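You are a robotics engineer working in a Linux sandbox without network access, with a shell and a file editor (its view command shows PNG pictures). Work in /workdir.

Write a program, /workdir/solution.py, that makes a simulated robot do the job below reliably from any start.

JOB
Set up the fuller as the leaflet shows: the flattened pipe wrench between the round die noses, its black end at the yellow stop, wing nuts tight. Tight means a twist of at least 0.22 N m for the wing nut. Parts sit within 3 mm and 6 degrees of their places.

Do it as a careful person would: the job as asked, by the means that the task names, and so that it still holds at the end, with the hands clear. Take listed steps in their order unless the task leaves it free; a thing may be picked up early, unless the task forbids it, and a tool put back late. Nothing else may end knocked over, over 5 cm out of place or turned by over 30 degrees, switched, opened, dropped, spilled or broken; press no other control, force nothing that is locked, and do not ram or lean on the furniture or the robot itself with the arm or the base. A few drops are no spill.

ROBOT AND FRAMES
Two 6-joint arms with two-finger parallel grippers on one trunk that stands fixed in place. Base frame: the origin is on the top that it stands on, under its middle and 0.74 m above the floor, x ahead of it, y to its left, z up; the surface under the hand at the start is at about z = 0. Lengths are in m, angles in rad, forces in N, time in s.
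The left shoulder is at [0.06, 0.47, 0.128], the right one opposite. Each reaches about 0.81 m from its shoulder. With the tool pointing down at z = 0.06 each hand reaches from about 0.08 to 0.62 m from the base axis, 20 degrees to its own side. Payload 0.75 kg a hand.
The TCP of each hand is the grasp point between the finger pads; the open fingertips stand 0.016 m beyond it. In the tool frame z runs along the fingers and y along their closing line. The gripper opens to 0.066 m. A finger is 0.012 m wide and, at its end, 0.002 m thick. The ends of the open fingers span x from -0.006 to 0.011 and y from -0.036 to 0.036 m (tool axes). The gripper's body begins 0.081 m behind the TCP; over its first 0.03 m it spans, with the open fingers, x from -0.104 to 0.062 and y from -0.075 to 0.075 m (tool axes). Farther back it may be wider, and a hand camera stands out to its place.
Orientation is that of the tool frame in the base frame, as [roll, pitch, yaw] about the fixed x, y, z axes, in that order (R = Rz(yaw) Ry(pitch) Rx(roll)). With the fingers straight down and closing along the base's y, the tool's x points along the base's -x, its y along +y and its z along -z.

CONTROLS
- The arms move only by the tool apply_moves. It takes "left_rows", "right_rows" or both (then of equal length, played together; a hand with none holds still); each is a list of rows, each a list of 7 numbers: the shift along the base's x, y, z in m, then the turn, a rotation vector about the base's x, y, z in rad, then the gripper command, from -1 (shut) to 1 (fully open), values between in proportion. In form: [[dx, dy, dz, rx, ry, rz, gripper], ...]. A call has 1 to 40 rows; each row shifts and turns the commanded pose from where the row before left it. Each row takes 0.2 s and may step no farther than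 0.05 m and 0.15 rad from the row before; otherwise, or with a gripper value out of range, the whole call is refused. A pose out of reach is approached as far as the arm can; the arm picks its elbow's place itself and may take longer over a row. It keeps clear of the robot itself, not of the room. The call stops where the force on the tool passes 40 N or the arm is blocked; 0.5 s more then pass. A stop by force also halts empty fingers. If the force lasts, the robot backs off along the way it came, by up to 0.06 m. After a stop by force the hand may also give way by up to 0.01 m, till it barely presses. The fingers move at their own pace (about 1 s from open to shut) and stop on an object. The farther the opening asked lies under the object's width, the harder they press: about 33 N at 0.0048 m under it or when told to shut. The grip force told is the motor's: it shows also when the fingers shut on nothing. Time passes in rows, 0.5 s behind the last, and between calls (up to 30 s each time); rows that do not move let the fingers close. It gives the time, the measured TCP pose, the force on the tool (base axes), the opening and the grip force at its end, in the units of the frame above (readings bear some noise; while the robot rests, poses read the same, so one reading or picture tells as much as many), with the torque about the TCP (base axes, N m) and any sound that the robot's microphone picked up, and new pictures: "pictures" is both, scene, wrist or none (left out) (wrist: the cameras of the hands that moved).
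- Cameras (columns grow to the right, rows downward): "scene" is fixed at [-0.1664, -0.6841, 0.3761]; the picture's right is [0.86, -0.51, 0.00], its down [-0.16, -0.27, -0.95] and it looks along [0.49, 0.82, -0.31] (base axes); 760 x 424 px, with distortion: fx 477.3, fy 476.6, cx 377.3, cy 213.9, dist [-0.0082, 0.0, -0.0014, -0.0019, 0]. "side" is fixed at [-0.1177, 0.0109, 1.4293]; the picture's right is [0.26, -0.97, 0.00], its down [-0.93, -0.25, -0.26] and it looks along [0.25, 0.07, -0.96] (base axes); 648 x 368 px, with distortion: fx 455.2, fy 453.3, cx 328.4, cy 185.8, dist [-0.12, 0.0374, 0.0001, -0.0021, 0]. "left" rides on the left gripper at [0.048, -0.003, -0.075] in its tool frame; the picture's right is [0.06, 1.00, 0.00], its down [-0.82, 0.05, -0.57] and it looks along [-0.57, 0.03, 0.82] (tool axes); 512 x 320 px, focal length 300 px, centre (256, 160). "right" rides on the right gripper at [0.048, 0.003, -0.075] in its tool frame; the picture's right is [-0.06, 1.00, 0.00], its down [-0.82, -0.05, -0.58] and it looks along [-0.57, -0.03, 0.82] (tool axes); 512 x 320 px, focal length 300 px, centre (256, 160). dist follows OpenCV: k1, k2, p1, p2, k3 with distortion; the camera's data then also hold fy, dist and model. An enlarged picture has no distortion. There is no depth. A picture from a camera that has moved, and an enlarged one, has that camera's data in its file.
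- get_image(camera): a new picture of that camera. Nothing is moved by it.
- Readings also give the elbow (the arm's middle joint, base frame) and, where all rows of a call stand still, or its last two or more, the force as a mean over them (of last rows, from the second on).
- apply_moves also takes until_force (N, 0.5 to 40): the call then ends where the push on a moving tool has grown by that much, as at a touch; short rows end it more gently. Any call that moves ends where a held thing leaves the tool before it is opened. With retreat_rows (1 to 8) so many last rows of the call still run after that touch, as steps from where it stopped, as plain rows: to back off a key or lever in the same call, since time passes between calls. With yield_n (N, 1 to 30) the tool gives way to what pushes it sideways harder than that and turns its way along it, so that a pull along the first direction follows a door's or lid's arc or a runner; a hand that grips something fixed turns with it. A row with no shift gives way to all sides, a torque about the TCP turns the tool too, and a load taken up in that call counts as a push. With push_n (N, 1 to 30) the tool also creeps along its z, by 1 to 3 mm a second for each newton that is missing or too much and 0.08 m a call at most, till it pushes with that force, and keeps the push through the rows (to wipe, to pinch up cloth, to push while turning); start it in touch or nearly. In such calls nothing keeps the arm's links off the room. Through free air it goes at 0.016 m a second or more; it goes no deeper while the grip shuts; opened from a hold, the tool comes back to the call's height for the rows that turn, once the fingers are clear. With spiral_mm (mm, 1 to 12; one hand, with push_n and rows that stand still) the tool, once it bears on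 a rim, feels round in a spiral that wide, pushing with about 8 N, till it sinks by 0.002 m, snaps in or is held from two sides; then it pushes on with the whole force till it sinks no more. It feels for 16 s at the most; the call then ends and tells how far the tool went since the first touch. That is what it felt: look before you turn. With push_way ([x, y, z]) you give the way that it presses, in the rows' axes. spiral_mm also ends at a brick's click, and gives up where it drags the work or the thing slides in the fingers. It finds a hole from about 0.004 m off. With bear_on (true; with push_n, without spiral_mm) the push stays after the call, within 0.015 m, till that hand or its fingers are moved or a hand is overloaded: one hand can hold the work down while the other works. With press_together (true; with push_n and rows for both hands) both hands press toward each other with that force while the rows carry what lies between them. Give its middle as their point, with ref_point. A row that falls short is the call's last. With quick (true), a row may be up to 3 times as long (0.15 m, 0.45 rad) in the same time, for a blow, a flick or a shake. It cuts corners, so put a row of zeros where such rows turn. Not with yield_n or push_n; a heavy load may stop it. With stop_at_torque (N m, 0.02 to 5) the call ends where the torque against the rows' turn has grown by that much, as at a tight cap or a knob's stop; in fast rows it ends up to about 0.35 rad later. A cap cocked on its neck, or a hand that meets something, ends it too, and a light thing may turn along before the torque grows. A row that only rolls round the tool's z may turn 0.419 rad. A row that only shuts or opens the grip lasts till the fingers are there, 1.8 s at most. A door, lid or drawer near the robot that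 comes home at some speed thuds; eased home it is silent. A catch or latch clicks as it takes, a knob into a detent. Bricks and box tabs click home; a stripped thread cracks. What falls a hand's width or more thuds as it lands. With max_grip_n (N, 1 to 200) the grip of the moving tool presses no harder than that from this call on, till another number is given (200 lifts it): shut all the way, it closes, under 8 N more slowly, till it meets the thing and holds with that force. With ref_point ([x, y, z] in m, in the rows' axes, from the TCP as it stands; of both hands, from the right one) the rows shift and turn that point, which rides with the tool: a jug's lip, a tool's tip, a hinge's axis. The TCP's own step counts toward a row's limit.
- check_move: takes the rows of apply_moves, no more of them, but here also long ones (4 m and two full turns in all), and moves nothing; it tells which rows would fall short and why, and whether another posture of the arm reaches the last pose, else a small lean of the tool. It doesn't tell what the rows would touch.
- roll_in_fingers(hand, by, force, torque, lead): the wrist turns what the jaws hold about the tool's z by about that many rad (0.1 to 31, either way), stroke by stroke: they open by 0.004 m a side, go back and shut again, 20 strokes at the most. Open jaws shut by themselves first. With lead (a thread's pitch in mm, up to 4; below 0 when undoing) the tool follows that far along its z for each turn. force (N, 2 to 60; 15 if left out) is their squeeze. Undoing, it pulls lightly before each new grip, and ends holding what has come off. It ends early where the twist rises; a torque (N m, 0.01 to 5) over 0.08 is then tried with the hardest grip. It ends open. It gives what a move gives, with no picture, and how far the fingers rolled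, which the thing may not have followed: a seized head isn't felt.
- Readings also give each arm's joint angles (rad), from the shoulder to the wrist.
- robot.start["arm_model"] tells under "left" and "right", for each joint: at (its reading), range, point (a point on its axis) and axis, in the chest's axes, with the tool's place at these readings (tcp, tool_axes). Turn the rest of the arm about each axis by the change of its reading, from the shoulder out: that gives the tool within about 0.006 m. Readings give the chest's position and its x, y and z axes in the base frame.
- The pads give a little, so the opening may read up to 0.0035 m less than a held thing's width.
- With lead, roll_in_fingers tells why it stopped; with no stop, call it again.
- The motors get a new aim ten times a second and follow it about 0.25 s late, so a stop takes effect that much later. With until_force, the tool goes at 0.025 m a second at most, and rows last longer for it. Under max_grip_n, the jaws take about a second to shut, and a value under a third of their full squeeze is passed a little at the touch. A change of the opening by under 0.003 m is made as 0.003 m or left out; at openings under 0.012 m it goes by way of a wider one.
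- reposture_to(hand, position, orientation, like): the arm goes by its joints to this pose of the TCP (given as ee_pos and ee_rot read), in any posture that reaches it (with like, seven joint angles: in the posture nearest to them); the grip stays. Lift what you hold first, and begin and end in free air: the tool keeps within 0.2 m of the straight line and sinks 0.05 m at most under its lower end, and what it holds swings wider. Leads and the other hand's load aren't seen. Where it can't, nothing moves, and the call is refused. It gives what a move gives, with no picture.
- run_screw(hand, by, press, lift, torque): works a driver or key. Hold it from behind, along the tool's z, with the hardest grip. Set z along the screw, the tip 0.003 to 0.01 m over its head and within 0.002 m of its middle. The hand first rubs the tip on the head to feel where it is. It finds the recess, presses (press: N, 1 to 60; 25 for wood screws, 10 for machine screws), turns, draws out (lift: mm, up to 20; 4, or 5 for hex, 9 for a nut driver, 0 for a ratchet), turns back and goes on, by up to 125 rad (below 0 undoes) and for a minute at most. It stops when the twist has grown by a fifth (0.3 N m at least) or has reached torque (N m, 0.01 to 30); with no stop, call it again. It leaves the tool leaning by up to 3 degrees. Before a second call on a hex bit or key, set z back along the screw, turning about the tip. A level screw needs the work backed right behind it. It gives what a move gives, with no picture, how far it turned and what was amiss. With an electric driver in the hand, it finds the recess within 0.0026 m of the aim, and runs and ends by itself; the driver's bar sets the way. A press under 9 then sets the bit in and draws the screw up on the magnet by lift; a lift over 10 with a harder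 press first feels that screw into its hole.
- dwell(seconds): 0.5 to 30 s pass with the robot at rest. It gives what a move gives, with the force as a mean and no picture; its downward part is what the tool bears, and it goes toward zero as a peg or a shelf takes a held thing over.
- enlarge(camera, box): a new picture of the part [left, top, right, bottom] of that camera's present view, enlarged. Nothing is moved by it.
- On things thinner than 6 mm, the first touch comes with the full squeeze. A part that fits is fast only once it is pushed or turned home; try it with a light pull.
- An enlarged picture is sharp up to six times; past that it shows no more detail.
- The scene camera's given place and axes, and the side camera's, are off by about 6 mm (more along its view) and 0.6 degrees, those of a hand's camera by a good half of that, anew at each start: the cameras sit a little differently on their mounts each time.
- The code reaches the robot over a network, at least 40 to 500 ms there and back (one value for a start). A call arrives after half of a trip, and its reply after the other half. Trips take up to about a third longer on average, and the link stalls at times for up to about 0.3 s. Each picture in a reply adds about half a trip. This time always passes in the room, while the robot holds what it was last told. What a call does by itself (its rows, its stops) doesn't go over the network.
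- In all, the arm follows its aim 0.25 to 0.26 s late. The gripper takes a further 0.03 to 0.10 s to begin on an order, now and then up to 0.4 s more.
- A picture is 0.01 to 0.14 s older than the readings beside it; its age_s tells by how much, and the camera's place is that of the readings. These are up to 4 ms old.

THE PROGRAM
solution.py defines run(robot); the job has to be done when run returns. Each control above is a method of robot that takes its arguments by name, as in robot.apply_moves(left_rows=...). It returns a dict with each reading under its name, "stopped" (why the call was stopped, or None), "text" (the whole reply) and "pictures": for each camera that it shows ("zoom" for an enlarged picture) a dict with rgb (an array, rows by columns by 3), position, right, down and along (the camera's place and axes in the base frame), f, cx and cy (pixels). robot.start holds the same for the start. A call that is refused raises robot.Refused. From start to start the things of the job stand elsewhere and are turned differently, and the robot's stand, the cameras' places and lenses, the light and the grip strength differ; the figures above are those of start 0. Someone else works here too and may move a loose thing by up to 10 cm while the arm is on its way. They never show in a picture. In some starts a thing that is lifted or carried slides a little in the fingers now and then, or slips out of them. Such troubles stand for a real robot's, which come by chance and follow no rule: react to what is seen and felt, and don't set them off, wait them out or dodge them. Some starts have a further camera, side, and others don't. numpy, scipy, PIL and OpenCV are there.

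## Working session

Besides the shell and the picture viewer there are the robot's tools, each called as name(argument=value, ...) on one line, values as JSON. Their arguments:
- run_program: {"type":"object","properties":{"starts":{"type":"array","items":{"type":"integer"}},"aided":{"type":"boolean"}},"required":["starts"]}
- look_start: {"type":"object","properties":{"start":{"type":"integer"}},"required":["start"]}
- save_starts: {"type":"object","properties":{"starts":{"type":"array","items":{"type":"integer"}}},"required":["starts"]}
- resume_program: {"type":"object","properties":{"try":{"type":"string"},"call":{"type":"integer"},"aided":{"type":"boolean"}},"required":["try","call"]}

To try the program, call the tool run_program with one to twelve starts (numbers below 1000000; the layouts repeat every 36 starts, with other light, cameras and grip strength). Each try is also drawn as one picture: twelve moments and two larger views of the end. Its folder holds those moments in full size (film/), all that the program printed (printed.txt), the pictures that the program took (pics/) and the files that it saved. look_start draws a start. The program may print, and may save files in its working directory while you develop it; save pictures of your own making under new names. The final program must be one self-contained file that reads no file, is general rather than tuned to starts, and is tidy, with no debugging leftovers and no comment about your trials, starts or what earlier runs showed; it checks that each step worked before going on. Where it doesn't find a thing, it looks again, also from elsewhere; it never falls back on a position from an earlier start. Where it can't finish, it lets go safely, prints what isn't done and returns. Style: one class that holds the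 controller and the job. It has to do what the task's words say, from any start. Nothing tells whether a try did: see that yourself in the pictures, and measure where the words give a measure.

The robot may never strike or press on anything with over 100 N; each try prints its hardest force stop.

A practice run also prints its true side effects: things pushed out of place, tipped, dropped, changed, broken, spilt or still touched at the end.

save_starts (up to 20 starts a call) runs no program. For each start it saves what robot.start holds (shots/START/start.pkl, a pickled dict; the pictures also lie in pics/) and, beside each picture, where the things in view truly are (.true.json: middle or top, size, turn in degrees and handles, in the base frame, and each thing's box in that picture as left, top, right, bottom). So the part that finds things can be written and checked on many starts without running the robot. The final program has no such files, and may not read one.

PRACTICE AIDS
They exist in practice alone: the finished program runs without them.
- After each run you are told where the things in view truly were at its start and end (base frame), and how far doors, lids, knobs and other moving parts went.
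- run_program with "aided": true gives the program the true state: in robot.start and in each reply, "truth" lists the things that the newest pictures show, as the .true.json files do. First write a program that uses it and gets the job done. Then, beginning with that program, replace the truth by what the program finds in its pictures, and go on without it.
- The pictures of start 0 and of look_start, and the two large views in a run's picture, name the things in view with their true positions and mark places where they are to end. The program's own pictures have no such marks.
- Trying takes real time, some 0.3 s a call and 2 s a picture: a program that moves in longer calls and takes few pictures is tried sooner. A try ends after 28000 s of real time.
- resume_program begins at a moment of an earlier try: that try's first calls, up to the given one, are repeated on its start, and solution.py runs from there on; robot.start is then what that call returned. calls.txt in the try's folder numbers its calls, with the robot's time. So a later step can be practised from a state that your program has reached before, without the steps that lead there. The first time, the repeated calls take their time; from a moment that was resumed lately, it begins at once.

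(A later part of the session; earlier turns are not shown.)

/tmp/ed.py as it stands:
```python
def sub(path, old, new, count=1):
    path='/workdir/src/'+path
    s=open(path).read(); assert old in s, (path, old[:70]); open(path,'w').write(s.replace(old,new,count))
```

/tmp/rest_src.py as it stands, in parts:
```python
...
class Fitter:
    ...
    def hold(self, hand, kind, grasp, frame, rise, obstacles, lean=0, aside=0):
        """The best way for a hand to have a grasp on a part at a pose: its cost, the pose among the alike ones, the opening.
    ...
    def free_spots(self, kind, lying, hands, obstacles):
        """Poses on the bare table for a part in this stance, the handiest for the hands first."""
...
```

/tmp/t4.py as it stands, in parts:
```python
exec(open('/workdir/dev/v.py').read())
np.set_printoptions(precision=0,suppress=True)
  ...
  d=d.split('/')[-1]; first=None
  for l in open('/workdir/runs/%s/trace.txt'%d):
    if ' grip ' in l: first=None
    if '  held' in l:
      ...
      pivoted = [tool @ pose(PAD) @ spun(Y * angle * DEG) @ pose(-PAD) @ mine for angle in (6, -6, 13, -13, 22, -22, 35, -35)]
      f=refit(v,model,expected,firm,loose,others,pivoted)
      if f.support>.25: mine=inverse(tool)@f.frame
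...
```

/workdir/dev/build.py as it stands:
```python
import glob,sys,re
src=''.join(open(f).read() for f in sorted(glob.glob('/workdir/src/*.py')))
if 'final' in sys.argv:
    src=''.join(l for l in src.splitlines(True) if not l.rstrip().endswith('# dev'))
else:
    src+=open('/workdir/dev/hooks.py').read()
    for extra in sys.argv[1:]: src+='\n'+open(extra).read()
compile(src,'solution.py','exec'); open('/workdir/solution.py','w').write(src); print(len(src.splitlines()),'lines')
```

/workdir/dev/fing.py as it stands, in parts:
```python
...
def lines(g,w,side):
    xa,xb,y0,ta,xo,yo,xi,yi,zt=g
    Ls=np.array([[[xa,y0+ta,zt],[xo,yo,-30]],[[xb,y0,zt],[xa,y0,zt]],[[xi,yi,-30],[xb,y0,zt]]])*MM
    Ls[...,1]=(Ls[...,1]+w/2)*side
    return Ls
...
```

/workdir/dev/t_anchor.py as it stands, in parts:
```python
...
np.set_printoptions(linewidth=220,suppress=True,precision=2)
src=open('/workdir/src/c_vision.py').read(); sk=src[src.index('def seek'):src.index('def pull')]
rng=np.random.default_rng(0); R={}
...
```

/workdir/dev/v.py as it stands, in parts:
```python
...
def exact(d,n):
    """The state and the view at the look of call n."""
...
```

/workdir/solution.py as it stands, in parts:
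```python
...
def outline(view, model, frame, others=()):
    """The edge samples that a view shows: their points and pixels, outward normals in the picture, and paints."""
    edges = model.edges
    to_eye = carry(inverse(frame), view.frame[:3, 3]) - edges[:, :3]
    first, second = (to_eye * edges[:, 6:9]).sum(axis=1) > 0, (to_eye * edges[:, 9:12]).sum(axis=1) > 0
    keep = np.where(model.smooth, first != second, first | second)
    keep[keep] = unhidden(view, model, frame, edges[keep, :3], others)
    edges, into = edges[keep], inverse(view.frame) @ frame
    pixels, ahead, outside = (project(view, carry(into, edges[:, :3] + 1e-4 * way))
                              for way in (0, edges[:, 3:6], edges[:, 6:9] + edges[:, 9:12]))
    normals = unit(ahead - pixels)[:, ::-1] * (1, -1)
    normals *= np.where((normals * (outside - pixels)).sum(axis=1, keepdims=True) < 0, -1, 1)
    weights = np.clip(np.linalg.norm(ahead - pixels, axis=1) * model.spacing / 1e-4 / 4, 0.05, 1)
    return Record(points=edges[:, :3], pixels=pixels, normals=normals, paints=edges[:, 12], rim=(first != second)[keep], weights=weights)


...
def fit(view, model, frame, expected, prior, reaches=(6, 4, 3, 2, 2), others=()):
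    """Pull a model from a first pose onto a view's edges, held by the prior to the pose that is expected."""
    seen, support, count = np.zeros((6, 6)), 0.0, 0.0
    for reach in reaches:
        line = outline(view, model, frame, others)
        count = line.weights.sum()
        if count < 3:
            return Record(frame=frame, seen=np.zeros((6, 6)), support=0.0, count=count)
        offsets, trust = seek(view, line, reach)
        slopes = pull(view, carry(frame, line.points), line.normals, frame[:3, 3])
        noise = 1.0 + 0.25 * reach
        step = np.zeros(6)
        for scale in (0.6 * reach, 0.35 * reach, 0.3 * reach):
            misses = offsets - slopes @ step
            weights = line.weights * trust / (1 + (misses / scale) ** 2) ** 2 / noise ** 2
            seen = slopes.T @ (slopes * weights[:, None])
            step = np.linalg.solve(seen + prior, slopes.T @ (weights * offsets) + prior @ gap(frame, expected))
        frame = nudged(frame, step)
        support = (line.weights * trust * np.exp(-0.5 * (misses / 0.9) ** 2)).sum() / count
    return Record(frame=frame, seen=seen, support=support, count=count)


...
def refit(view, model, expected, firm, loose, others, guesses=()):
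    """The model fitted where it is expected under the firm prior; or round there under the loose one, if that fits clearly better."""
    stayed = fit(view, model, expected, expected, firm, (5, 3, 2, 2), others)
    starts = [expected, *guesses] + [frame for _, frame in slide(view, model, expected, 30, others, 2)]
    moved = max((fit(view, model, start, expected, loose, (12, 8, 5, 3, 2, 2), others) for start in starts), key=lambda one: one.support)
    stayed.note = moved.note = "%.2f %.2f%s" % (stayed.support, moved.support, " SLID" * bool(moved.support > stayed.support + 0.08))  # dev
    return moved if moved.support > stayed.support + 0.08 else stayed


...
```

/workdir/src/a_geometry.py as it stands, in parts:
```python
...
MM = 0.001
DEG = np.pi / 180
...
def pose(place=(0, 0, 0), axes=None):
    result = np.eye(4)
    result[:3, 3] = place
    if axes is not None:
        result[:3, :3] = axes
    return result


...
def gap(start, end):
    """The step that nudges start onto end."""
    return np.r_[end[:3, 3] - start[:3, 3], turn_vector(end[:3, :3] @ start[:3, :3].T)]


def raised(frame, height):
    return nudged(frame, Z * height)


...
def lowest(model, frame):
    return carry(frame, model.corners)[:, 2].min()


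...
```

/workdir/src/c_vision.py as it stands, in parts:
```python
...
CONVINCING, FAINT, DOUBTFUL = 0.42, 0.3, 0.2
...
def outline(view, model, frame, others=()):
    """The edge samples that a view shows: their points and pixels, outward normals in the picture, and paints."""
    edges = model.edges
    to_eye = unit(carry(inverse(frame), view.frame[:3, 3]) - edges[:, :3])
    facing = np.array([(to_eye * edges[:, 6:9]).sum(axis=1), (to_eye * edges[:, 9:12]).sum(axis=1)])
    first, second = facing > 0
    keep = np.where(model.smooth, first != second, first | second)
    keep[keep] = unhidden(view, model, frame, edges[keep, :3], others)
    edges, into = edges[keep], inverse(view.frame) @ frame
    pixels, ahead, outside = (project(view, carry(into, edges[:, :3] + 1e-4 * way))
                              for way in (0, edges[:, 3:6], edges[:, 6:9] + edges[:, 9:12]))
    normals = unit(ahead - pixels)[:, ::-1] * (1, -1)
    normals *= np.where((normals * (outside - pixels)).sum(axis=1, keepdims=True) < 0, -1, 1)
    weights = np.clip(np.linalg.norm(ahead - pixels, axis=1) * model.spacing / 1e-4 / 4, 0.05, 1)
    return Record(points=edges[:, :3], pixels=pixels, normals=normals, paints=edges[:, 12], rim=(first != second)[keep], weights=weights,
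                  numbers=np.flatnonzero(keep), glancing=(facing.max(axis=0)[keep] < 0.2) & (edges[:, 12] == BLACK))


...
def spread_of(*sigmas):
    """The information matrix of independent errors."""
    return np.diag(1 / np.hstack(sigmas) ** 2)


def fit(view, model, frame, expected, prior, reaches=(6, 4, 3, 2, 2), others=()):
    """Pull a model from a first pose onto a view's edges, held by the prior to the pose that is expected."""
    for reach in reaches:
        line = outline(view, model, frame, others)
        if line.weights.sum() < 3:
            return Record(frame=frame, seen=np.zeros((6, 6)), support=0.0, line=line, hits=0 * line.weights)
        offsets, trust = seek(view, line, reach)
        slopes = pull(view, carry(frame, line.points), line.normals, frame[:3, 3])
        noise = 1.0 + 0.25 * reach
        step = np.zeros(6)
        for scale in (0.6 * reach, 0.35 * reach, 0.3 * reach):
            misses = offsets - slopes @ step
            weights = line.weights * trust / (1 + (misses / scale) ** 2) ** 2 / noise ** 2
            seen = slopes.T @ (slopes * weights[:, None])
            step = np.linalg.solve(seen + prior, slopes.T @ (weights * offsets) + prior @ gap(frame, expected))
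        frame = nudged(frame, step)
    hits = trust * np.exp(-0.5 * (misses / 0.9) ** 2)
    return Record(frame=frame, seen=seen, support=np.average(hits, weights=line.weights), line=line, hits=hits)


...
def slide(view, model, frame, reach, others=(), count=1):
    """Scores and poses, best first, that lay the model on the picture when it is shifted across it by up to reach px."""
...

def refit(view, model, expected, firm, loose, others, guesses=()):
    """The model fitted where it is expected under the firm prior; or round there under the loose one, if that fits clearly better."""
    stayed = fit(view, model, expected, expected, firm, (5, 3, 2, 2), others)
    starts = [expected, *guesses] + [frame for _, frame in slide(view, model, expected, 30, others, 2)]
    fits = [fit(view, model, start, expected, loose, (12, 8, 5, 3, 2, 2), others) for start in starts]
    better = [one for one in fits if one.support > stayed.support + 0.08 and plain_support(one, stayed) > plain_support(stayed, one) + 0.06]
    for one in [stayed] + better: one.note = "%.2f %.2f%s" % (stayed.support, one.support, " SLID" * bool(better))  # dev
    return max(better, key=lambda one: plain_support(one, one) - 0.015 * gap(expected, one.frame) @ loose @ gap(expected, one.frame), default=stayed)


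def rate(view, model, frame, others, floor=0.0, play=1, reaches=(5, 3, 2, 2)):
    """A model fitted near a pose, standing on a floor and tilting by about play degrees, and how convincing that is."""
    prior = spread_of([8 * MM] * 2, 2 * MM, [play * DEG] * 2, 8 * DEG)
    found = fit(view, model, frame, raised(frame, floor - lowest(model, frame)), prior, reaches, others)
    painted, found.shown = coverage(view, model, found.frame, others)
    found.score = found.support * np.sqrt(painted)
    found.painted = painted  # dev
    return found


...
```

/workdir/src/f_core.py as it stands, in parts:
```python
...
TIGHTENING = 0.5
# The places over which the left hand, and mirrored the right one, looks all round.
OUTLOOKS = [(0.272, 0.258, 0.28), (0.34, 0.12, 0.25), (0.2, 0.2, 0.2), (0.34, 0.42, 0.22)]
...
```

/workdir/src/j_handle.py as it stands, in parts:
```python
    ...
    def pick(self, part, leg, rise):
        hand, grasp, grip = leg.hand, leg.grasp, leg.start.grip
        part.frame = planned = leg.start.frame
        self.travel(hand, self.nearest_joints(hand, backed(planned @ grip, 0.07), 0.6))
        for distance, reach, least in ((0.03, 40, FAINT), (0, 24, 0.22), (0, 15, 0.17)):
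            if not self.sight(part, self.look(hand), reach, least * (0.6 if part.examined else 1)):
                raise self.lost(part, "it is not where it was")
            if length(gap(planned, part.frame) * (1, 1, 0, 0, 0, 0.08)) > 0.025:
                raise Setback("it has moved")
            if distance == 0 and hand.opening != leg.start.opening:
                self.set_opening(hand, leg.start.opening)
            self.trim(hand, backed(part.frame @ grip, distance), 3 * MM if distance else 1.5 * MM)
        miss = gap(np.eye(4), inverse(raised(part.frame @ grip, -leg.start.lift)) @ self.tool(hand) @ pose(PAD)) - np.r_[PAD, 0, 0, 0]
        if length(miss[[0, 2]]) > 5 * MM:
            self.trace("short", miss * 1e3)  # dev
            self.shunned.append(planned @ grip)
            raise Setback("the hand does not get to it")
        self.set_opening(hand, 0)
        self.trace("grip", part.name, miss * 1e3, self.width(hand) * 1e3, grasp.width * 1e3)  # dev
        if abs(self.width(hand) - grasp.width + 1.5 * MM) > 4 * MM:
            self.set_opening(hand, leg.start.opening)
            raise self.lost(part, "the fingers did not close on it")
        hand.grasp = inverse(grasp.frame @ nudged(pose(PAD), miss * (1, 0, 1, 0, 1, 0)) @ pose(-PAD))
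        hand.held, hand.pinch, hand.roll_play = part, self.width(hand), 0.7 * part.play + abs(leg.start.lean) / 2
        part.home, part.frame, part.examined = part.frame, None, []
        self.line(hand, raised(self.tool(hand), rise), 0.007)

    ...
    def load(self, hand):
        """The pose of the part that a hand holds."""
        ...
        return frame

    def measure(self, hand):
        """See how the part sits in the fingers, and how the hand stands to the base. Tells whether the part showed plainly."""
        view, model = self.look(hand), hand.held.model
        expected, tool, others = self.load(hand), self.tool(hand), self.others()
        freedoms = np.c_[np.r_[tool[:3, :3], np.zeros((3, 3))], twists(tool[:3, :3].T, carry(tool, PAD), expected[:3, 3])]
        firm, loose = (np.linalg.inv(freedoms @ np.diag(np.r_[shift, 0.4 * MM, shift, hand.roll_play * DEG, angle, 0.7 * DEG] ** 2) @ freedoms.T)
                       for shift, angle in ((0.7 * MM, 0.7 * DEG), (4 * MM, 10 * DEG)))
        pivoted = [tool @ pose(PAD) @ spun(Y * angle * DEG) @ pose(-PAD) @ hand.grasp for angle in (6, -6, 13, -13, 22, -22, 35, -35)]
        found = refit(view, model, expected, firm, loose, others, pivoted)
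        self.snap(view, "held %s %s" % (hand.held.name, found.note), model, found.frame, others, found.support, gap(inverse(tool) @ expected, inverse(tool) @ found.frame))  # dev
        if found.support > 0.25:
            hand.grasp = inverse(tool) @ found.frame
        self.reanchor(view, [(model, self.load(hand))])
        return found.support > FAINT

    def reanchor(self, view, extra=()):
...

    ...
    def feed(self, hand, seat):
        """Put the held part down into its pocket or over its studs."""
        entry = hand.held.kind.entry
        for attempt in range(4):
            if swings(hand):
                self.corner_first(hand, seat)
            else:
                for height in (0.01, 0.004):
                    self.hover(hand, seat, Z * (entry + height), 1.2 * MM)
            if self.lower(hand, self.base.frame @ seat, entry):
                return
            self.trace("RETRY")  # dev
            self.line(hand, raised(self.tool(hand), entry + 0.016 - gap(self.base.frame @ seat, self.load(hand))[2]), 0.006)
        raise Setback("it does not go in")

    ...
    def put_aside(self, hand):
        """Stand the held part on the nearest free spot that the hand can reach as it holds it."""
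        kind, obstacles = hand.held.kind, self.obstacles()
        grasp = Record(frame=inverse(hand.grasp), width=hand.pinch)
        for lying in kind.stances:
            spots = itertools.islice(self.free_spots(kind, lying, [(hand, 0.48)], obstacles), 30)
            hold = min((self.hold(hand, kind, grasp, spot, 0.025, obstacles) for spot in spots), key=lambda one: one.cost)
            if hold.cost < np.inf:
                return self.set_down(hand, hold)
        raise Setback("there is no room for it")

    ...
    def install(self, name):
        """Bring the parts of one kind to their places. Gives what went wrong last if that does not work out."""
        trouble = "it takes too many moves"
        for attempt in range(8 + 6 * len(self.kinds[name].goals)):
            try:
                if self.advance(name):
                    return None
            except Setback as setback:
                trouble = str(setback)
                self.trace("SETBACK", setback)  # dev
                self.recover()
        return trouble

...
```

```bash
cd /workdir; cp /tmp/src_bak11/c_vision.py /tmp/src_bak11/j_handle.py src/; python3 - <<'E'
exec(open('/tmp/ed.py').read())
sub('c_vision.py','''            return Record(frame=frame, seen=np.zeros((6, 6)), support=0.0, count=count)
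''','''            return Record(frame=frame, seen=np.zeros((6, 6)), support=0.0, line=line, hits=0 * line.weights)
''')
sub('c_vision.py','''    seen, support, count = np.zeros((6, 6)), 0.0, 0.0
    for reach in reaches:
        line = outline(view, model, frame, others)
        count = line.weights.sum()
        if count < 3:
''','''    for reach in reaches:
        line = outline(view, model, frame, others)
        if line.weights.sum() < 3:
''')
sub('c_vision.py','''        support = (line.weights * trust * np.exp(-0.5 * (misses / 0.9) ** 2)).sum() / count
    return Record(frame=frame, seen=seen, support=support, count=count)
''','''    hits = line.weights * trust * np.exp(-0.5 * (misses / 0.9) ** 2) / line.weights.sum()
    return Record(frame=frame, seen=seen, support=hits.sum(), line=line, hits=hits)


def novelty(found, rival):
    """The part of a fit's support that comes from edges which a rival fit shows too, but which lie off the rival's lines."""
    between = found.line.pixels[:, None] - rival.line.pixels
    on_rival = (abs((between * rival.line.normals).sum(axis=2)) < 1.2) & (np.linalg.norm(between, axis=2) < 6)
    return found.hits[~on_rival.any(axis=1) & np.isin(found.line.numbers, rival.line.numbers)].sum()
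''')
sub('c_vision.py','''    """The model fitted where it is expected under the firm prior; or round there under the loose one, if that fits clearly better."""
''','''    """The model fitted where it is expected under the firm prior; or round there under the loose one, if that fits clearly better
    and its edges have truly moved."""
''')
sub('c_vision.py','''    moved = max((fit(view, model, start, expected, loose, (12, 8, 5, 3, 2, 2), others) for start in starts), key=lambda one: one.support)
    stayed.note = moved.note = "%.2f %.2f%s" % (stayed.support, moved.support, " SLID" * bool(moved.support > stayed.support + 0.08))  # dev
    return moved if moved.support > stayed.support + 0.08 else stayed
''','''    fits = [fit(view, model, start, expected, loose, (12, 8, 5, 3, 2, 2), others) for start in starts]
    better = [one for one in fits if one.support > stayed.support + 0.08 and (stayed.support < FAINT or novelty(one, stayed) > 0.07)]
    for one in [stayed] + better: one.note = "%.2f %.2f%s" % (stayed.support, one.support, " SLID" * bool(better))  # dev
    return max(better, key=lambda one: one.support - 0.01 * gap(expected, one.frame) @ loose @ gap(expected, one.frame), default=stayed)
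''')
sub('c_vision.py','''    return Record(points=edges[:, :3], pixels=pixels, normals=normals, paints=edges[:, 12], rim=(first != second)[keep], weights=weights)
''','''    return Record(points=edges[:, :3], pixels=pixels, normals=normals, paints=edges[:, 12], rim=(first != second)[keep],
                  weights=weights, numbers=np.flatnonzero(keep))
''')
sub('j_handle.py','''        part.home, part.frame, part.examined = part.frame, None, []
''','''        hand.hanging = part.name == "long die" and part.frame[2, 2] > 0.99 and part.play == 1
        part.home, part.frame, part.examined = part.frame, None, []
''')
sub('j_handle.py','''        """See how the part sits in the fingers, and how the hand stands to the base. Tells whether the part showed plainly."""''',
'''        """See how the part sits in the fingers, and how the hand stands to the base. Tells whether the part showed plainly.
        A part that hangs plumb and has touched nothing may have slid, but hardly pivoted."""''')
sub('j_handle.py','''((0.7 * MM, 0.7 * DEG), (4 * MM, 10 * DEG)))''','''((0.7 * MM, 0.7 * DEG), (4 * MM, (2.5 if hand.hanging else 10) * DEG)))''')
sub('j_handle.py','''        found = refit(view, model, expected, firm, loose, others, pivoted)''','''        found = refit(view, model, expected, firm, loose, others, () if hand.hanging else pivoted)''')
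sub('j_handle.py','''            self.trace("RETRY")  # dev
''','''            self.trace("RETRY")  # dev
            hand.hanging = False
''')
sub('j_handle.py','''        for lying in kind.stances:
            spots = itertools.islice(self.free_spots(kind, lying, [(hand, 0.48)], obstacles), 30)''','''        as_held = pose(axes=self.load(hand)[:3, :3])
        for lying in kind.stances + [raised(as_held, -lowest(kind.model, as_held))]:
            spots = itertools.islice(self.free_spots(kind, lying, [(hand, 0.48)], obstacles), 30)''')
E
python3 - <<'E'
s=open('/tmp/t4.py').read()
s=s.replace("if ' grip ' in l: first=None","if ' grip ' in l: first=None; hang='long die' in l\n    if 'RETRY' in l: hang=False")
s=s.replace("(4 * MM, 10 * DEG)","(4 * MM, (2.5 if hang else 10) * DEG)").replace("others,pivoted)","others,() if hang else pivoted)")
open('/tmp/t4.py','w').write(s)
E
time (python3 /tmp/t4.py /tmp/a.pkl runs/049_* > /tmp/o1.txt & python3 /tmp/t4.py /tmp/b.pkl runs/046_* > /tmp/o2.txt; wait); cat /tmp/o1.txt /tmp/o2.txt | sed 's/  */ /g'; sed -n 60,199p src/a_geometry.py | grep -n "def turn\|def spun\|def heading\|def lowest" -A4 | head -40
```

```text
0 737 462 wing nut OLD [ 2. -4. 1.] NEW 0.34 0.34 [ 0. -0. 1.]
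1 743 54 short die OLD [0. 2. 6.] NEW 0.58 0.58 [ -1. 1. -48.]
2 748 660 long die OLD [ -4. -2. -60.] NEW 0.49 0.49 [-0. -0. -1.]
3 748 669 long die OLD [-0. -1. 1.] NEW 0.72 0.72 [-0. -0. 1.]
4 749 656 long die OLD [ -13. -6. -221.] NEW 0.54 0.54 [-0. -0. -2.]
5 749 672 long die OLD [ -13. -6. -221.] NEW 0.52 0.65 SLID [ -17. -0. -241.]
6 751 817 long die OLD [ -17. -1. -243.] NEW 0.50 0.50 [-0. -0. 1.]
7 751 822 long die OLD [ -5. -1. -68.] NEW 0.57 0.57 [-0. -0. 2.]
8 752 566 long die OLD [ -14. -7. -235.] NEW 0.49 0.49 [-1. -1. -1.]
9 752 586 long die OLD [ -14. -7. -235.] NEW 0.50 0.69 SLID [ -18. -2. -263.]
10 752 595 long die OLD [ -14. -7. -235.] NEW 0.73 0.82 SLID [ -15. -7. -237.]
11 752 963 long die OLD [-7. -6. 77.] NEW 0.05 0.56 SLID [ 0. 0. -72.]
12 753 691 long die OLD [ -14. -7. -241.] NEW 0.49 0.49 [ 0. -0. 3.]
13 753 707 long die OLD [ -14. -7. -240.] NEW 0.50 0.63 SLID [ -18. -1. -260.]
14 753 797 long die OLD [ 7. 2. 100.] NEW 0.28 0.61 SLID [ 6. 3. -20.]
15 754 684 long die OLD [ 2. 6. 45.] NEW 0.30 0.59 SLID [-1. 5. -5.]
16 755 800 long die OLD [ -17. -1. -252.] NEW 0.47 0.47 [-0. -0. -4.]
17 755 805 long die OLD [ -20. 5. -260.] NEW 0.29 0.67 SLID [ -5. -1. -83.]
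18 755 809 long die OLD [ -19. 5. -249.] NEW 0.46 0.71 SLID [ -7. 3. -83.]
19 755 857 long die OLD [ -16. 2. -223.] NEW 0.73 0.73 [ -7. 3. -83.]
0 360 670 long die OLD [ -7. 2. -82.] NEW 0.19 0.51 SLID [-5. 7. -2.]
1 360 675 long die OLD [-4. 10. 27.] NEW 0.41 0.41 [-5. 7. -3.]
2 360 693 long die OLD [ 9. 11. 255.] NEW 0.62 0.62 [ 2. 6. 113.]
3 360 1035 long die OLD [ -5. 11. 137.] NEW 0.25 0.35 SLID [-1. 6. 14.]
4 360 1039 long die OLD [ -7. 16. 187.] NEW 0.35 0.35 [-1. 6. 14.]
5 368 70 short die OLD [ -4. 1. -86.] NEW 0.53 0.53 [ -2. 2. -18.]
6 368 75 short die OLD [ -4. 1. -86.] NEW 0.45 0.57 SLID [-2. 0. -9.]
7 370 599 wing nut OLD [ 1. -3. -2.] NEW 0.45 0.45 [-0. -0. 1.]
8 370 603 wing nut OLD [ -1. 0. -11.] NEW 0.64 0.64 [-1. -0. -0.]
9 375 47 short die OLD [-1. 2. -4.] NEW 0.65 0.65 [ 0. 0. -0.]
10 375 51 short die OLD [ 3. 3. 163.] NEW 0.57 0.57 [ 0. 0. -0.]
11 382 544 wing nut OLD [ -1. 0. -53.] NEW 0.54 0.54 [-0. -0. -2.]
12 382 730 long die OLD [ -16. -0. -215.] NEW 0.49 0.49 [-0. -0. 7.]
13 382 735 long die OLD [ -3. -0. -31.] NEW 0.62 0.62 [-0. -0. 11.]
14 384 47 short die OLD [ 4. 4. -65.] NEW 0.04 0.31 SLID [ 3. 4. -121.]
15 384 51 short die OLD [ 9. 2. 93.] NEW 0.31 0.31 [ 3. 4. -121.]
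16 384 55 short die OLD [ 16. -3. 332.] NEW 0.26 0.26 [ 3. 4. -121.]
17 384 64 short die OLD [ 16. -3. 332.] NEW 0.23 0.38 SLID [ -1. 10. -75.]
18 384 68 short die OLD [ 16. -3. 332.] NEW 0.34 0.47 SLID [ -1. 12. -33.]
19 384 76 short die OLD [ 16. -3. 332.] NEW 0.38 0.51 SLID [ 0. 13. 29.]
20 384 78 short die OLD [ 24. -6. 483.] NEW 0.39 0.51 SLID [ -2. 12. -57.]
21 384 819 long die OLD [ -5. -2. -75.] NEW 0.48 0.48 [-0. -0. -2.]
22 384 824 long die OLD [ -2. 2. -19.] NEW 0.54 0.73 SLID [ -2. 2. -19.]
23 385 582 long die OLD [ -1. -0. -10.] NEW 0.58 0.78 SLID [-4. 10. 8.]
24 385 600 long die OLD [-0. 3. 9.] NEW 0.40 0.40 [-4. 10. 9.]
11:def heading(frame):
12-    """The frame stood upright, with its x keeping its compass direction."""
13-    return pose(frame[:3, 3], turn(Z * np.arctan2(frame[1, 0], frame[0, 0])))
14-
15-
--
121:def lowest(model, frame):
122-    return carry(frame, model.corners)[:, 2].min()
123-
124-
125-def distance_to(solids, points):
real	2m18.651s
user	4m16.065s
sys	0m0.520s
```

```bash
cd /workdir; python3 - <<'E'
exec(open('/tmp/ed.py').read())
s=open('src/c_vision.py').read()
a=s.index('def refit'); b=s.index('def rate')
s=s[:a]+'''def refit(view, model, expected, firm, loose, others, guesses=()):
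    """The model fitted where it is expected under the firm prior; or round there under the loose one, if that fits clearly better.
    Where the first fit is good, the edges must truly have moved, and a far jump needs more proof than a near one."""
    stayed, better = fit(view, model, expected, expected, firm, (5, 3, 2, 2), others), []
    for start in [expected, *guesses] + [frame for _, frame in slide(view, model, expected, 30, others, 2)]:
        moved = fit(view, model, start, expected, loose, (12, 8, 5, 3, 2, 2), others)
        jump = gap(expected, moved.frame) @ loose @ gap(expected, moved.frame)
        proven = stayed.support < FAINT or novelty(moved, stayed) > 0.07
        if proven and moved.support > stayed.support + 0.08 + 0.1 * min(jump, 5) * max(stayed.support - FAINT, 0):
            better.append((moved.support - 0.01 * jump, moved))
    for _, one in [(0, stayed)] + better: one.note = "%.2f %.2f%s" % (stayed.support, one.support, " SLID" * bool(better))  # dev
    return max(better, key=lambda one: one[0])[1] if better else stayed


'''+s[b:]
open('src/c_vision.py','w').write(s)
sub('j_handle.py','''        for attempt in range(8 + 6 * len(self.kinds[name].goals)):
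            try:
''','''        for attempt in range(8 + 6 * len(self.kinds[name].goals)):
            if self.now["t"] > PATIENCE:
                break
            try:
''')
sub('f_core.py','''# The places over which''','''# The time (s) after which no new step is begun.
PATIENCE = 3000
# The places over which''')
E
cat > /tmp/t5.py <<'E'
exec(open('/workdir/dev/v.py').read())
np.set_printoptions(precision=3,suppress=True)
F,v=exact('049_start749',698); hand=v.hand
F.set_down=lambda h,hold: print('set down at',hold.frame[:3,3],hold.frame[2,:3],hold.cost)
t=time.time(); F.put_aside(hand); print(time.time()-t)
# SITS decisions, old against new
for d in sys.argv[1:]:
  d=d.split('/')[-1]
  for l in open('/workdir/runs/%s/trace.txt'%d):
    if '  SITS' in l and 'SLID' in l:
      n=int(l.split()[0]); F,v=exact(d,n); name=' '.join(l.split()[3:5]); 
      F.reanchor(v)
      ps=[p for p in F.parts if name.startswith(p.name) and p.goal is not None]
      res=[]
      for part in ps:
        others=F.others(part)
        play = ([2 * MM] * 2, 0.5 * MM, [0.5 * DEG] * 2, 2 * DEG) if part.name == "wrench" else ([0.4 * MM] * 2, 2 * MM, [1 * DEG] * 3)
        f=refit(v, part.model, part.frame, spread_of(*play), spread_of([3 * MM] * 3, [5 * DEG] * 3), others, [raised(part.frame, 5 * MM)])
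        res.append((f.note,(gap(part.frame,f.frame)[:3]*1e3).round(1).tolist()))
      print(d[9:],n,' '.join(l[:l.index('[')].split()[3:]),'NEW',res)
E
python3 /tmp/t5.py runs/049_* runs/046_* | cut -c1-200 > /tmp/o3.txt & python3 /tmp/t4.py /tmp/a.pkl runs/049_* > /tmp/o1.txt; wait; cat /tmp/o3.txt /tmp/o1.txt | sed 's/  */ /g'
```

```text
set down at [ 0.18 -0.2 0. ] [0.001 0.002 1. ] 0.5926756061181083
1.3663692474365234
720 699 wing nut 0.42 0.57 SLID off 1.7 0.57 NEW [('0.00 0.00', [0.0, 0.0, 0.0]), ('0.42 0.57 SLID', [-0.2, 0.1, 1.7])]
720 826 long die 0.62 0.75 SLID off 1.9 0.75 NEW [('0.62 0.75 SLID', [0.5, -1.2, -1.4])]
737 87 short die 0.42 0.50 SLID off 1.2 0.50 NEW [('0.42 0.50 SLID', [0.3, 0.7, 0.6])]
737 617 long die 0.53 0.62 SLID off 2.2 0.62 NEW [('0.53 0.53', [0.1, 0.0, -0.5])]
752 229 sleeve 0.46 0.67 SLID off 2.2 0.67 NEW [('0.46 0.67 SLID', [0.7, -0.3, -2.1]), ('0.16 0.16', [0.0, -0.0, 0.3])]
753 299 sleeve 0.56 0.67 SLID off 2.0 0.67 NEW [('0.56 0.56', [0.1, 0.0, -0.1]), ('0.00 0.00', [0.0, 0.0, 0.0])]
753 815 long die 0.46 0.60 SLID off 1.5 0.60 NEW [('0.46 0.60 SLID', [-1.4, 0.3, -0.5])]
360 1144 wrench 0.42 0.51 SLID off 3.6 0.51 NEW []
360 1148 wrench 0.43 0.60 SLID off 3.3 0.60 NEW []
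370 490 wing nut 0.30 0.41 SLID off 0.8 0.41 NEW [('0.30 0.41 SLID', [-0.7, -0.3, 0.5]), ('0.00 0.00', [0.0, 0.0, 0.0])]
377 243 sleeve 0.36 0.63 SLID off 3.4 0.63 NEW [('0.00 0.00', [0.0, 0.0, 0.0]), ('0.36 0.63 SLID', [0.7, -0.4, -3.2])]
377 291 sleeve 0.58 0.67 SLID off 2.7 0.67 NEW [('0.58 0.58', [-0.1, 0.1, -0.6]), ('0.00 0.00', [0.0, 0.0, 0.0])]
381 852 wing nut 0.34 0.54 SLID off 0.9 0.54 NEW [('0.00 0.00', [0.0, 0.0, 0.0]), ('0.34 0.54 SLID', [0.4, -0.3, 0.6])]
381 987 long die 0.38 0.50 SLID off 1.9 0.50 NEW [('0.38 0.50 SLID', [0.2, -0.3, -1.4])]
382 284 sleeve 0.51 0.59 SLID off 0.8 0.59 NEW [('0.51 0.51', [-0.1, -0.0, 0.2]), ('0.51 0.51', [0.2, 0.1, 0.0])]
384 88 short die 0.17 0.35 SLID off 3.0 0.35 NEW [('0.17 0.35 SLID', [1.0, 1.3, 1.9])]
384 95 short die 0.13 0.29 SLID off 3.4 0.29 NEW [('0.13 0.29 SLID', [1.9, -0.1, 0.9])]
384 102 short die 0.09 0.28 SLID off 3.4 0.28 NEW [('0.09 0.28 SLID', [2.0, 0.1, 0.9])]
0 737 331 wing nut OLD [ -1. -2. -44.] NEW 0.54 0.54 [-0. -0. -0.]
1 737 462 wing nut OLD [ 2. -4. 1.] NEW 0.34 0.34 [ 0. -0. 1.]
2 743 54 short die OLD [0. 2. 6.] NEW 0.58 0.58 [ -1. 1. -48.]
3 748 660 long die OLD [ -4. -2. -60.] NEW 0.49 0.49 [-0. -0. -1.]
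4 748 669 long die OLD [-0. -1. 1.] NEW 0.72 0.72 [-0. -0. 1.]
5 749 656 long die OLD [ -13. -6. -221.] NEW 0.54 0.54 [-0. -0. -2.]
6 751 817 long die OLD [ -17. -1. -243.] NEW 0.50 0.50 [-0. -0. 1.]
7 751 822 long die OLD [ -5. -1. -68.] NEW 0.57 0.57 [-0. -0. 2.]
8 752 566 long die OLD [ -14. -7. -235.] NEW 0.49 0.49 [-1. -1. -1.]
9 752 586 long die OLD [ -14. -7. -235.] NEW 0.50 0.69 SLID [ -18. -2. -263.]
10 752 963 long die OLD [-7. -6. 77.] NEW 0.05 0.56 SLID [ 0. 0. -72.]
11 753 691 long die OLD [ -14. -7. -241.] NEW 0.49 0.49 [ 0. -0. 3.]
12 753 797 long die OLD [ 7. 2. 100.] NEW 0.28 0.61 SLID [ 6. 3. -20.]
13 754 684 long die OLD [ 2. 6. 45.] NEW 0.30 0.59 SLID [-1. 5. -5.]
14 755 800 long die OLD [ -17. -1. -252.] NEW 0.47 0.47 [-0. -0. -4.]
15 755 805 long die OLD [ -20. 5. -260.] NEW 0.29 0.67 SLID [ -5. -1. -83.]
16 755 809 long die OLD [ -19. 5. -249.] NEW 0.46 0.71 SLID [ -7. 3. -83.]
17 755 857 long die OLD [ -16. 2. -223.] NEW 0.73 0.73 [ -7. 3. -83.]
```

```bash
cd /workdir; cp -r src /tmp/src_bak12; python3 dev/build.py final; python3 -m pyflakes solution.py 2>/dev/null | head; python3 -c "import ast;ast.parse(open('/workdir/solution.py').read())"; python3 dev/build.py; python3 -c "
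import importlib.util,sys
s=importlib.util.spec_from_file_location('s','/workdir/solution.py'); m=importlib.util.module_from_spec(s); s.loader.exec_module(m); print('ok', 'RESUME' in vars(m))"; grep -n "hanging" src/*.py
```

```text
1986 lines
ok False
src/j_handle.py:28:        hand.hanging = part.name == "long die" and part.frame[2, 2] > 0.99 and part.play == 1
src/j_handle.py:51:                       for shift, angle in ((0.7 * MM, 0.7 * DEG), (4 * MM, (2.5 if hand.hanging else 10) * DEG)))
src/j_handle.py:53:        found = refit(view, model, expected, firm, loose, others, () if hand.hanging else pivoted)
src/j_handle.py:148:            hand.hanging = False
Traceback (most recent call last):
  File "/workdir/dev/build.py", line 8, in <module>
    compile(src,'solution.py','exec'); open('/workdir/solution.py','w').write(src); print(len(src.splitlines()),'lines')
    ~~~~~~~^^^^^^^^^^^^^^^^^^^^^^^^^^
  File "solution.py", line 1190
    angle = 0.33 if quick else min(4 * pace, 0.12)
    ^^^^^^
IndentationError: expected an indented block after 'if' statement on line 1189
```

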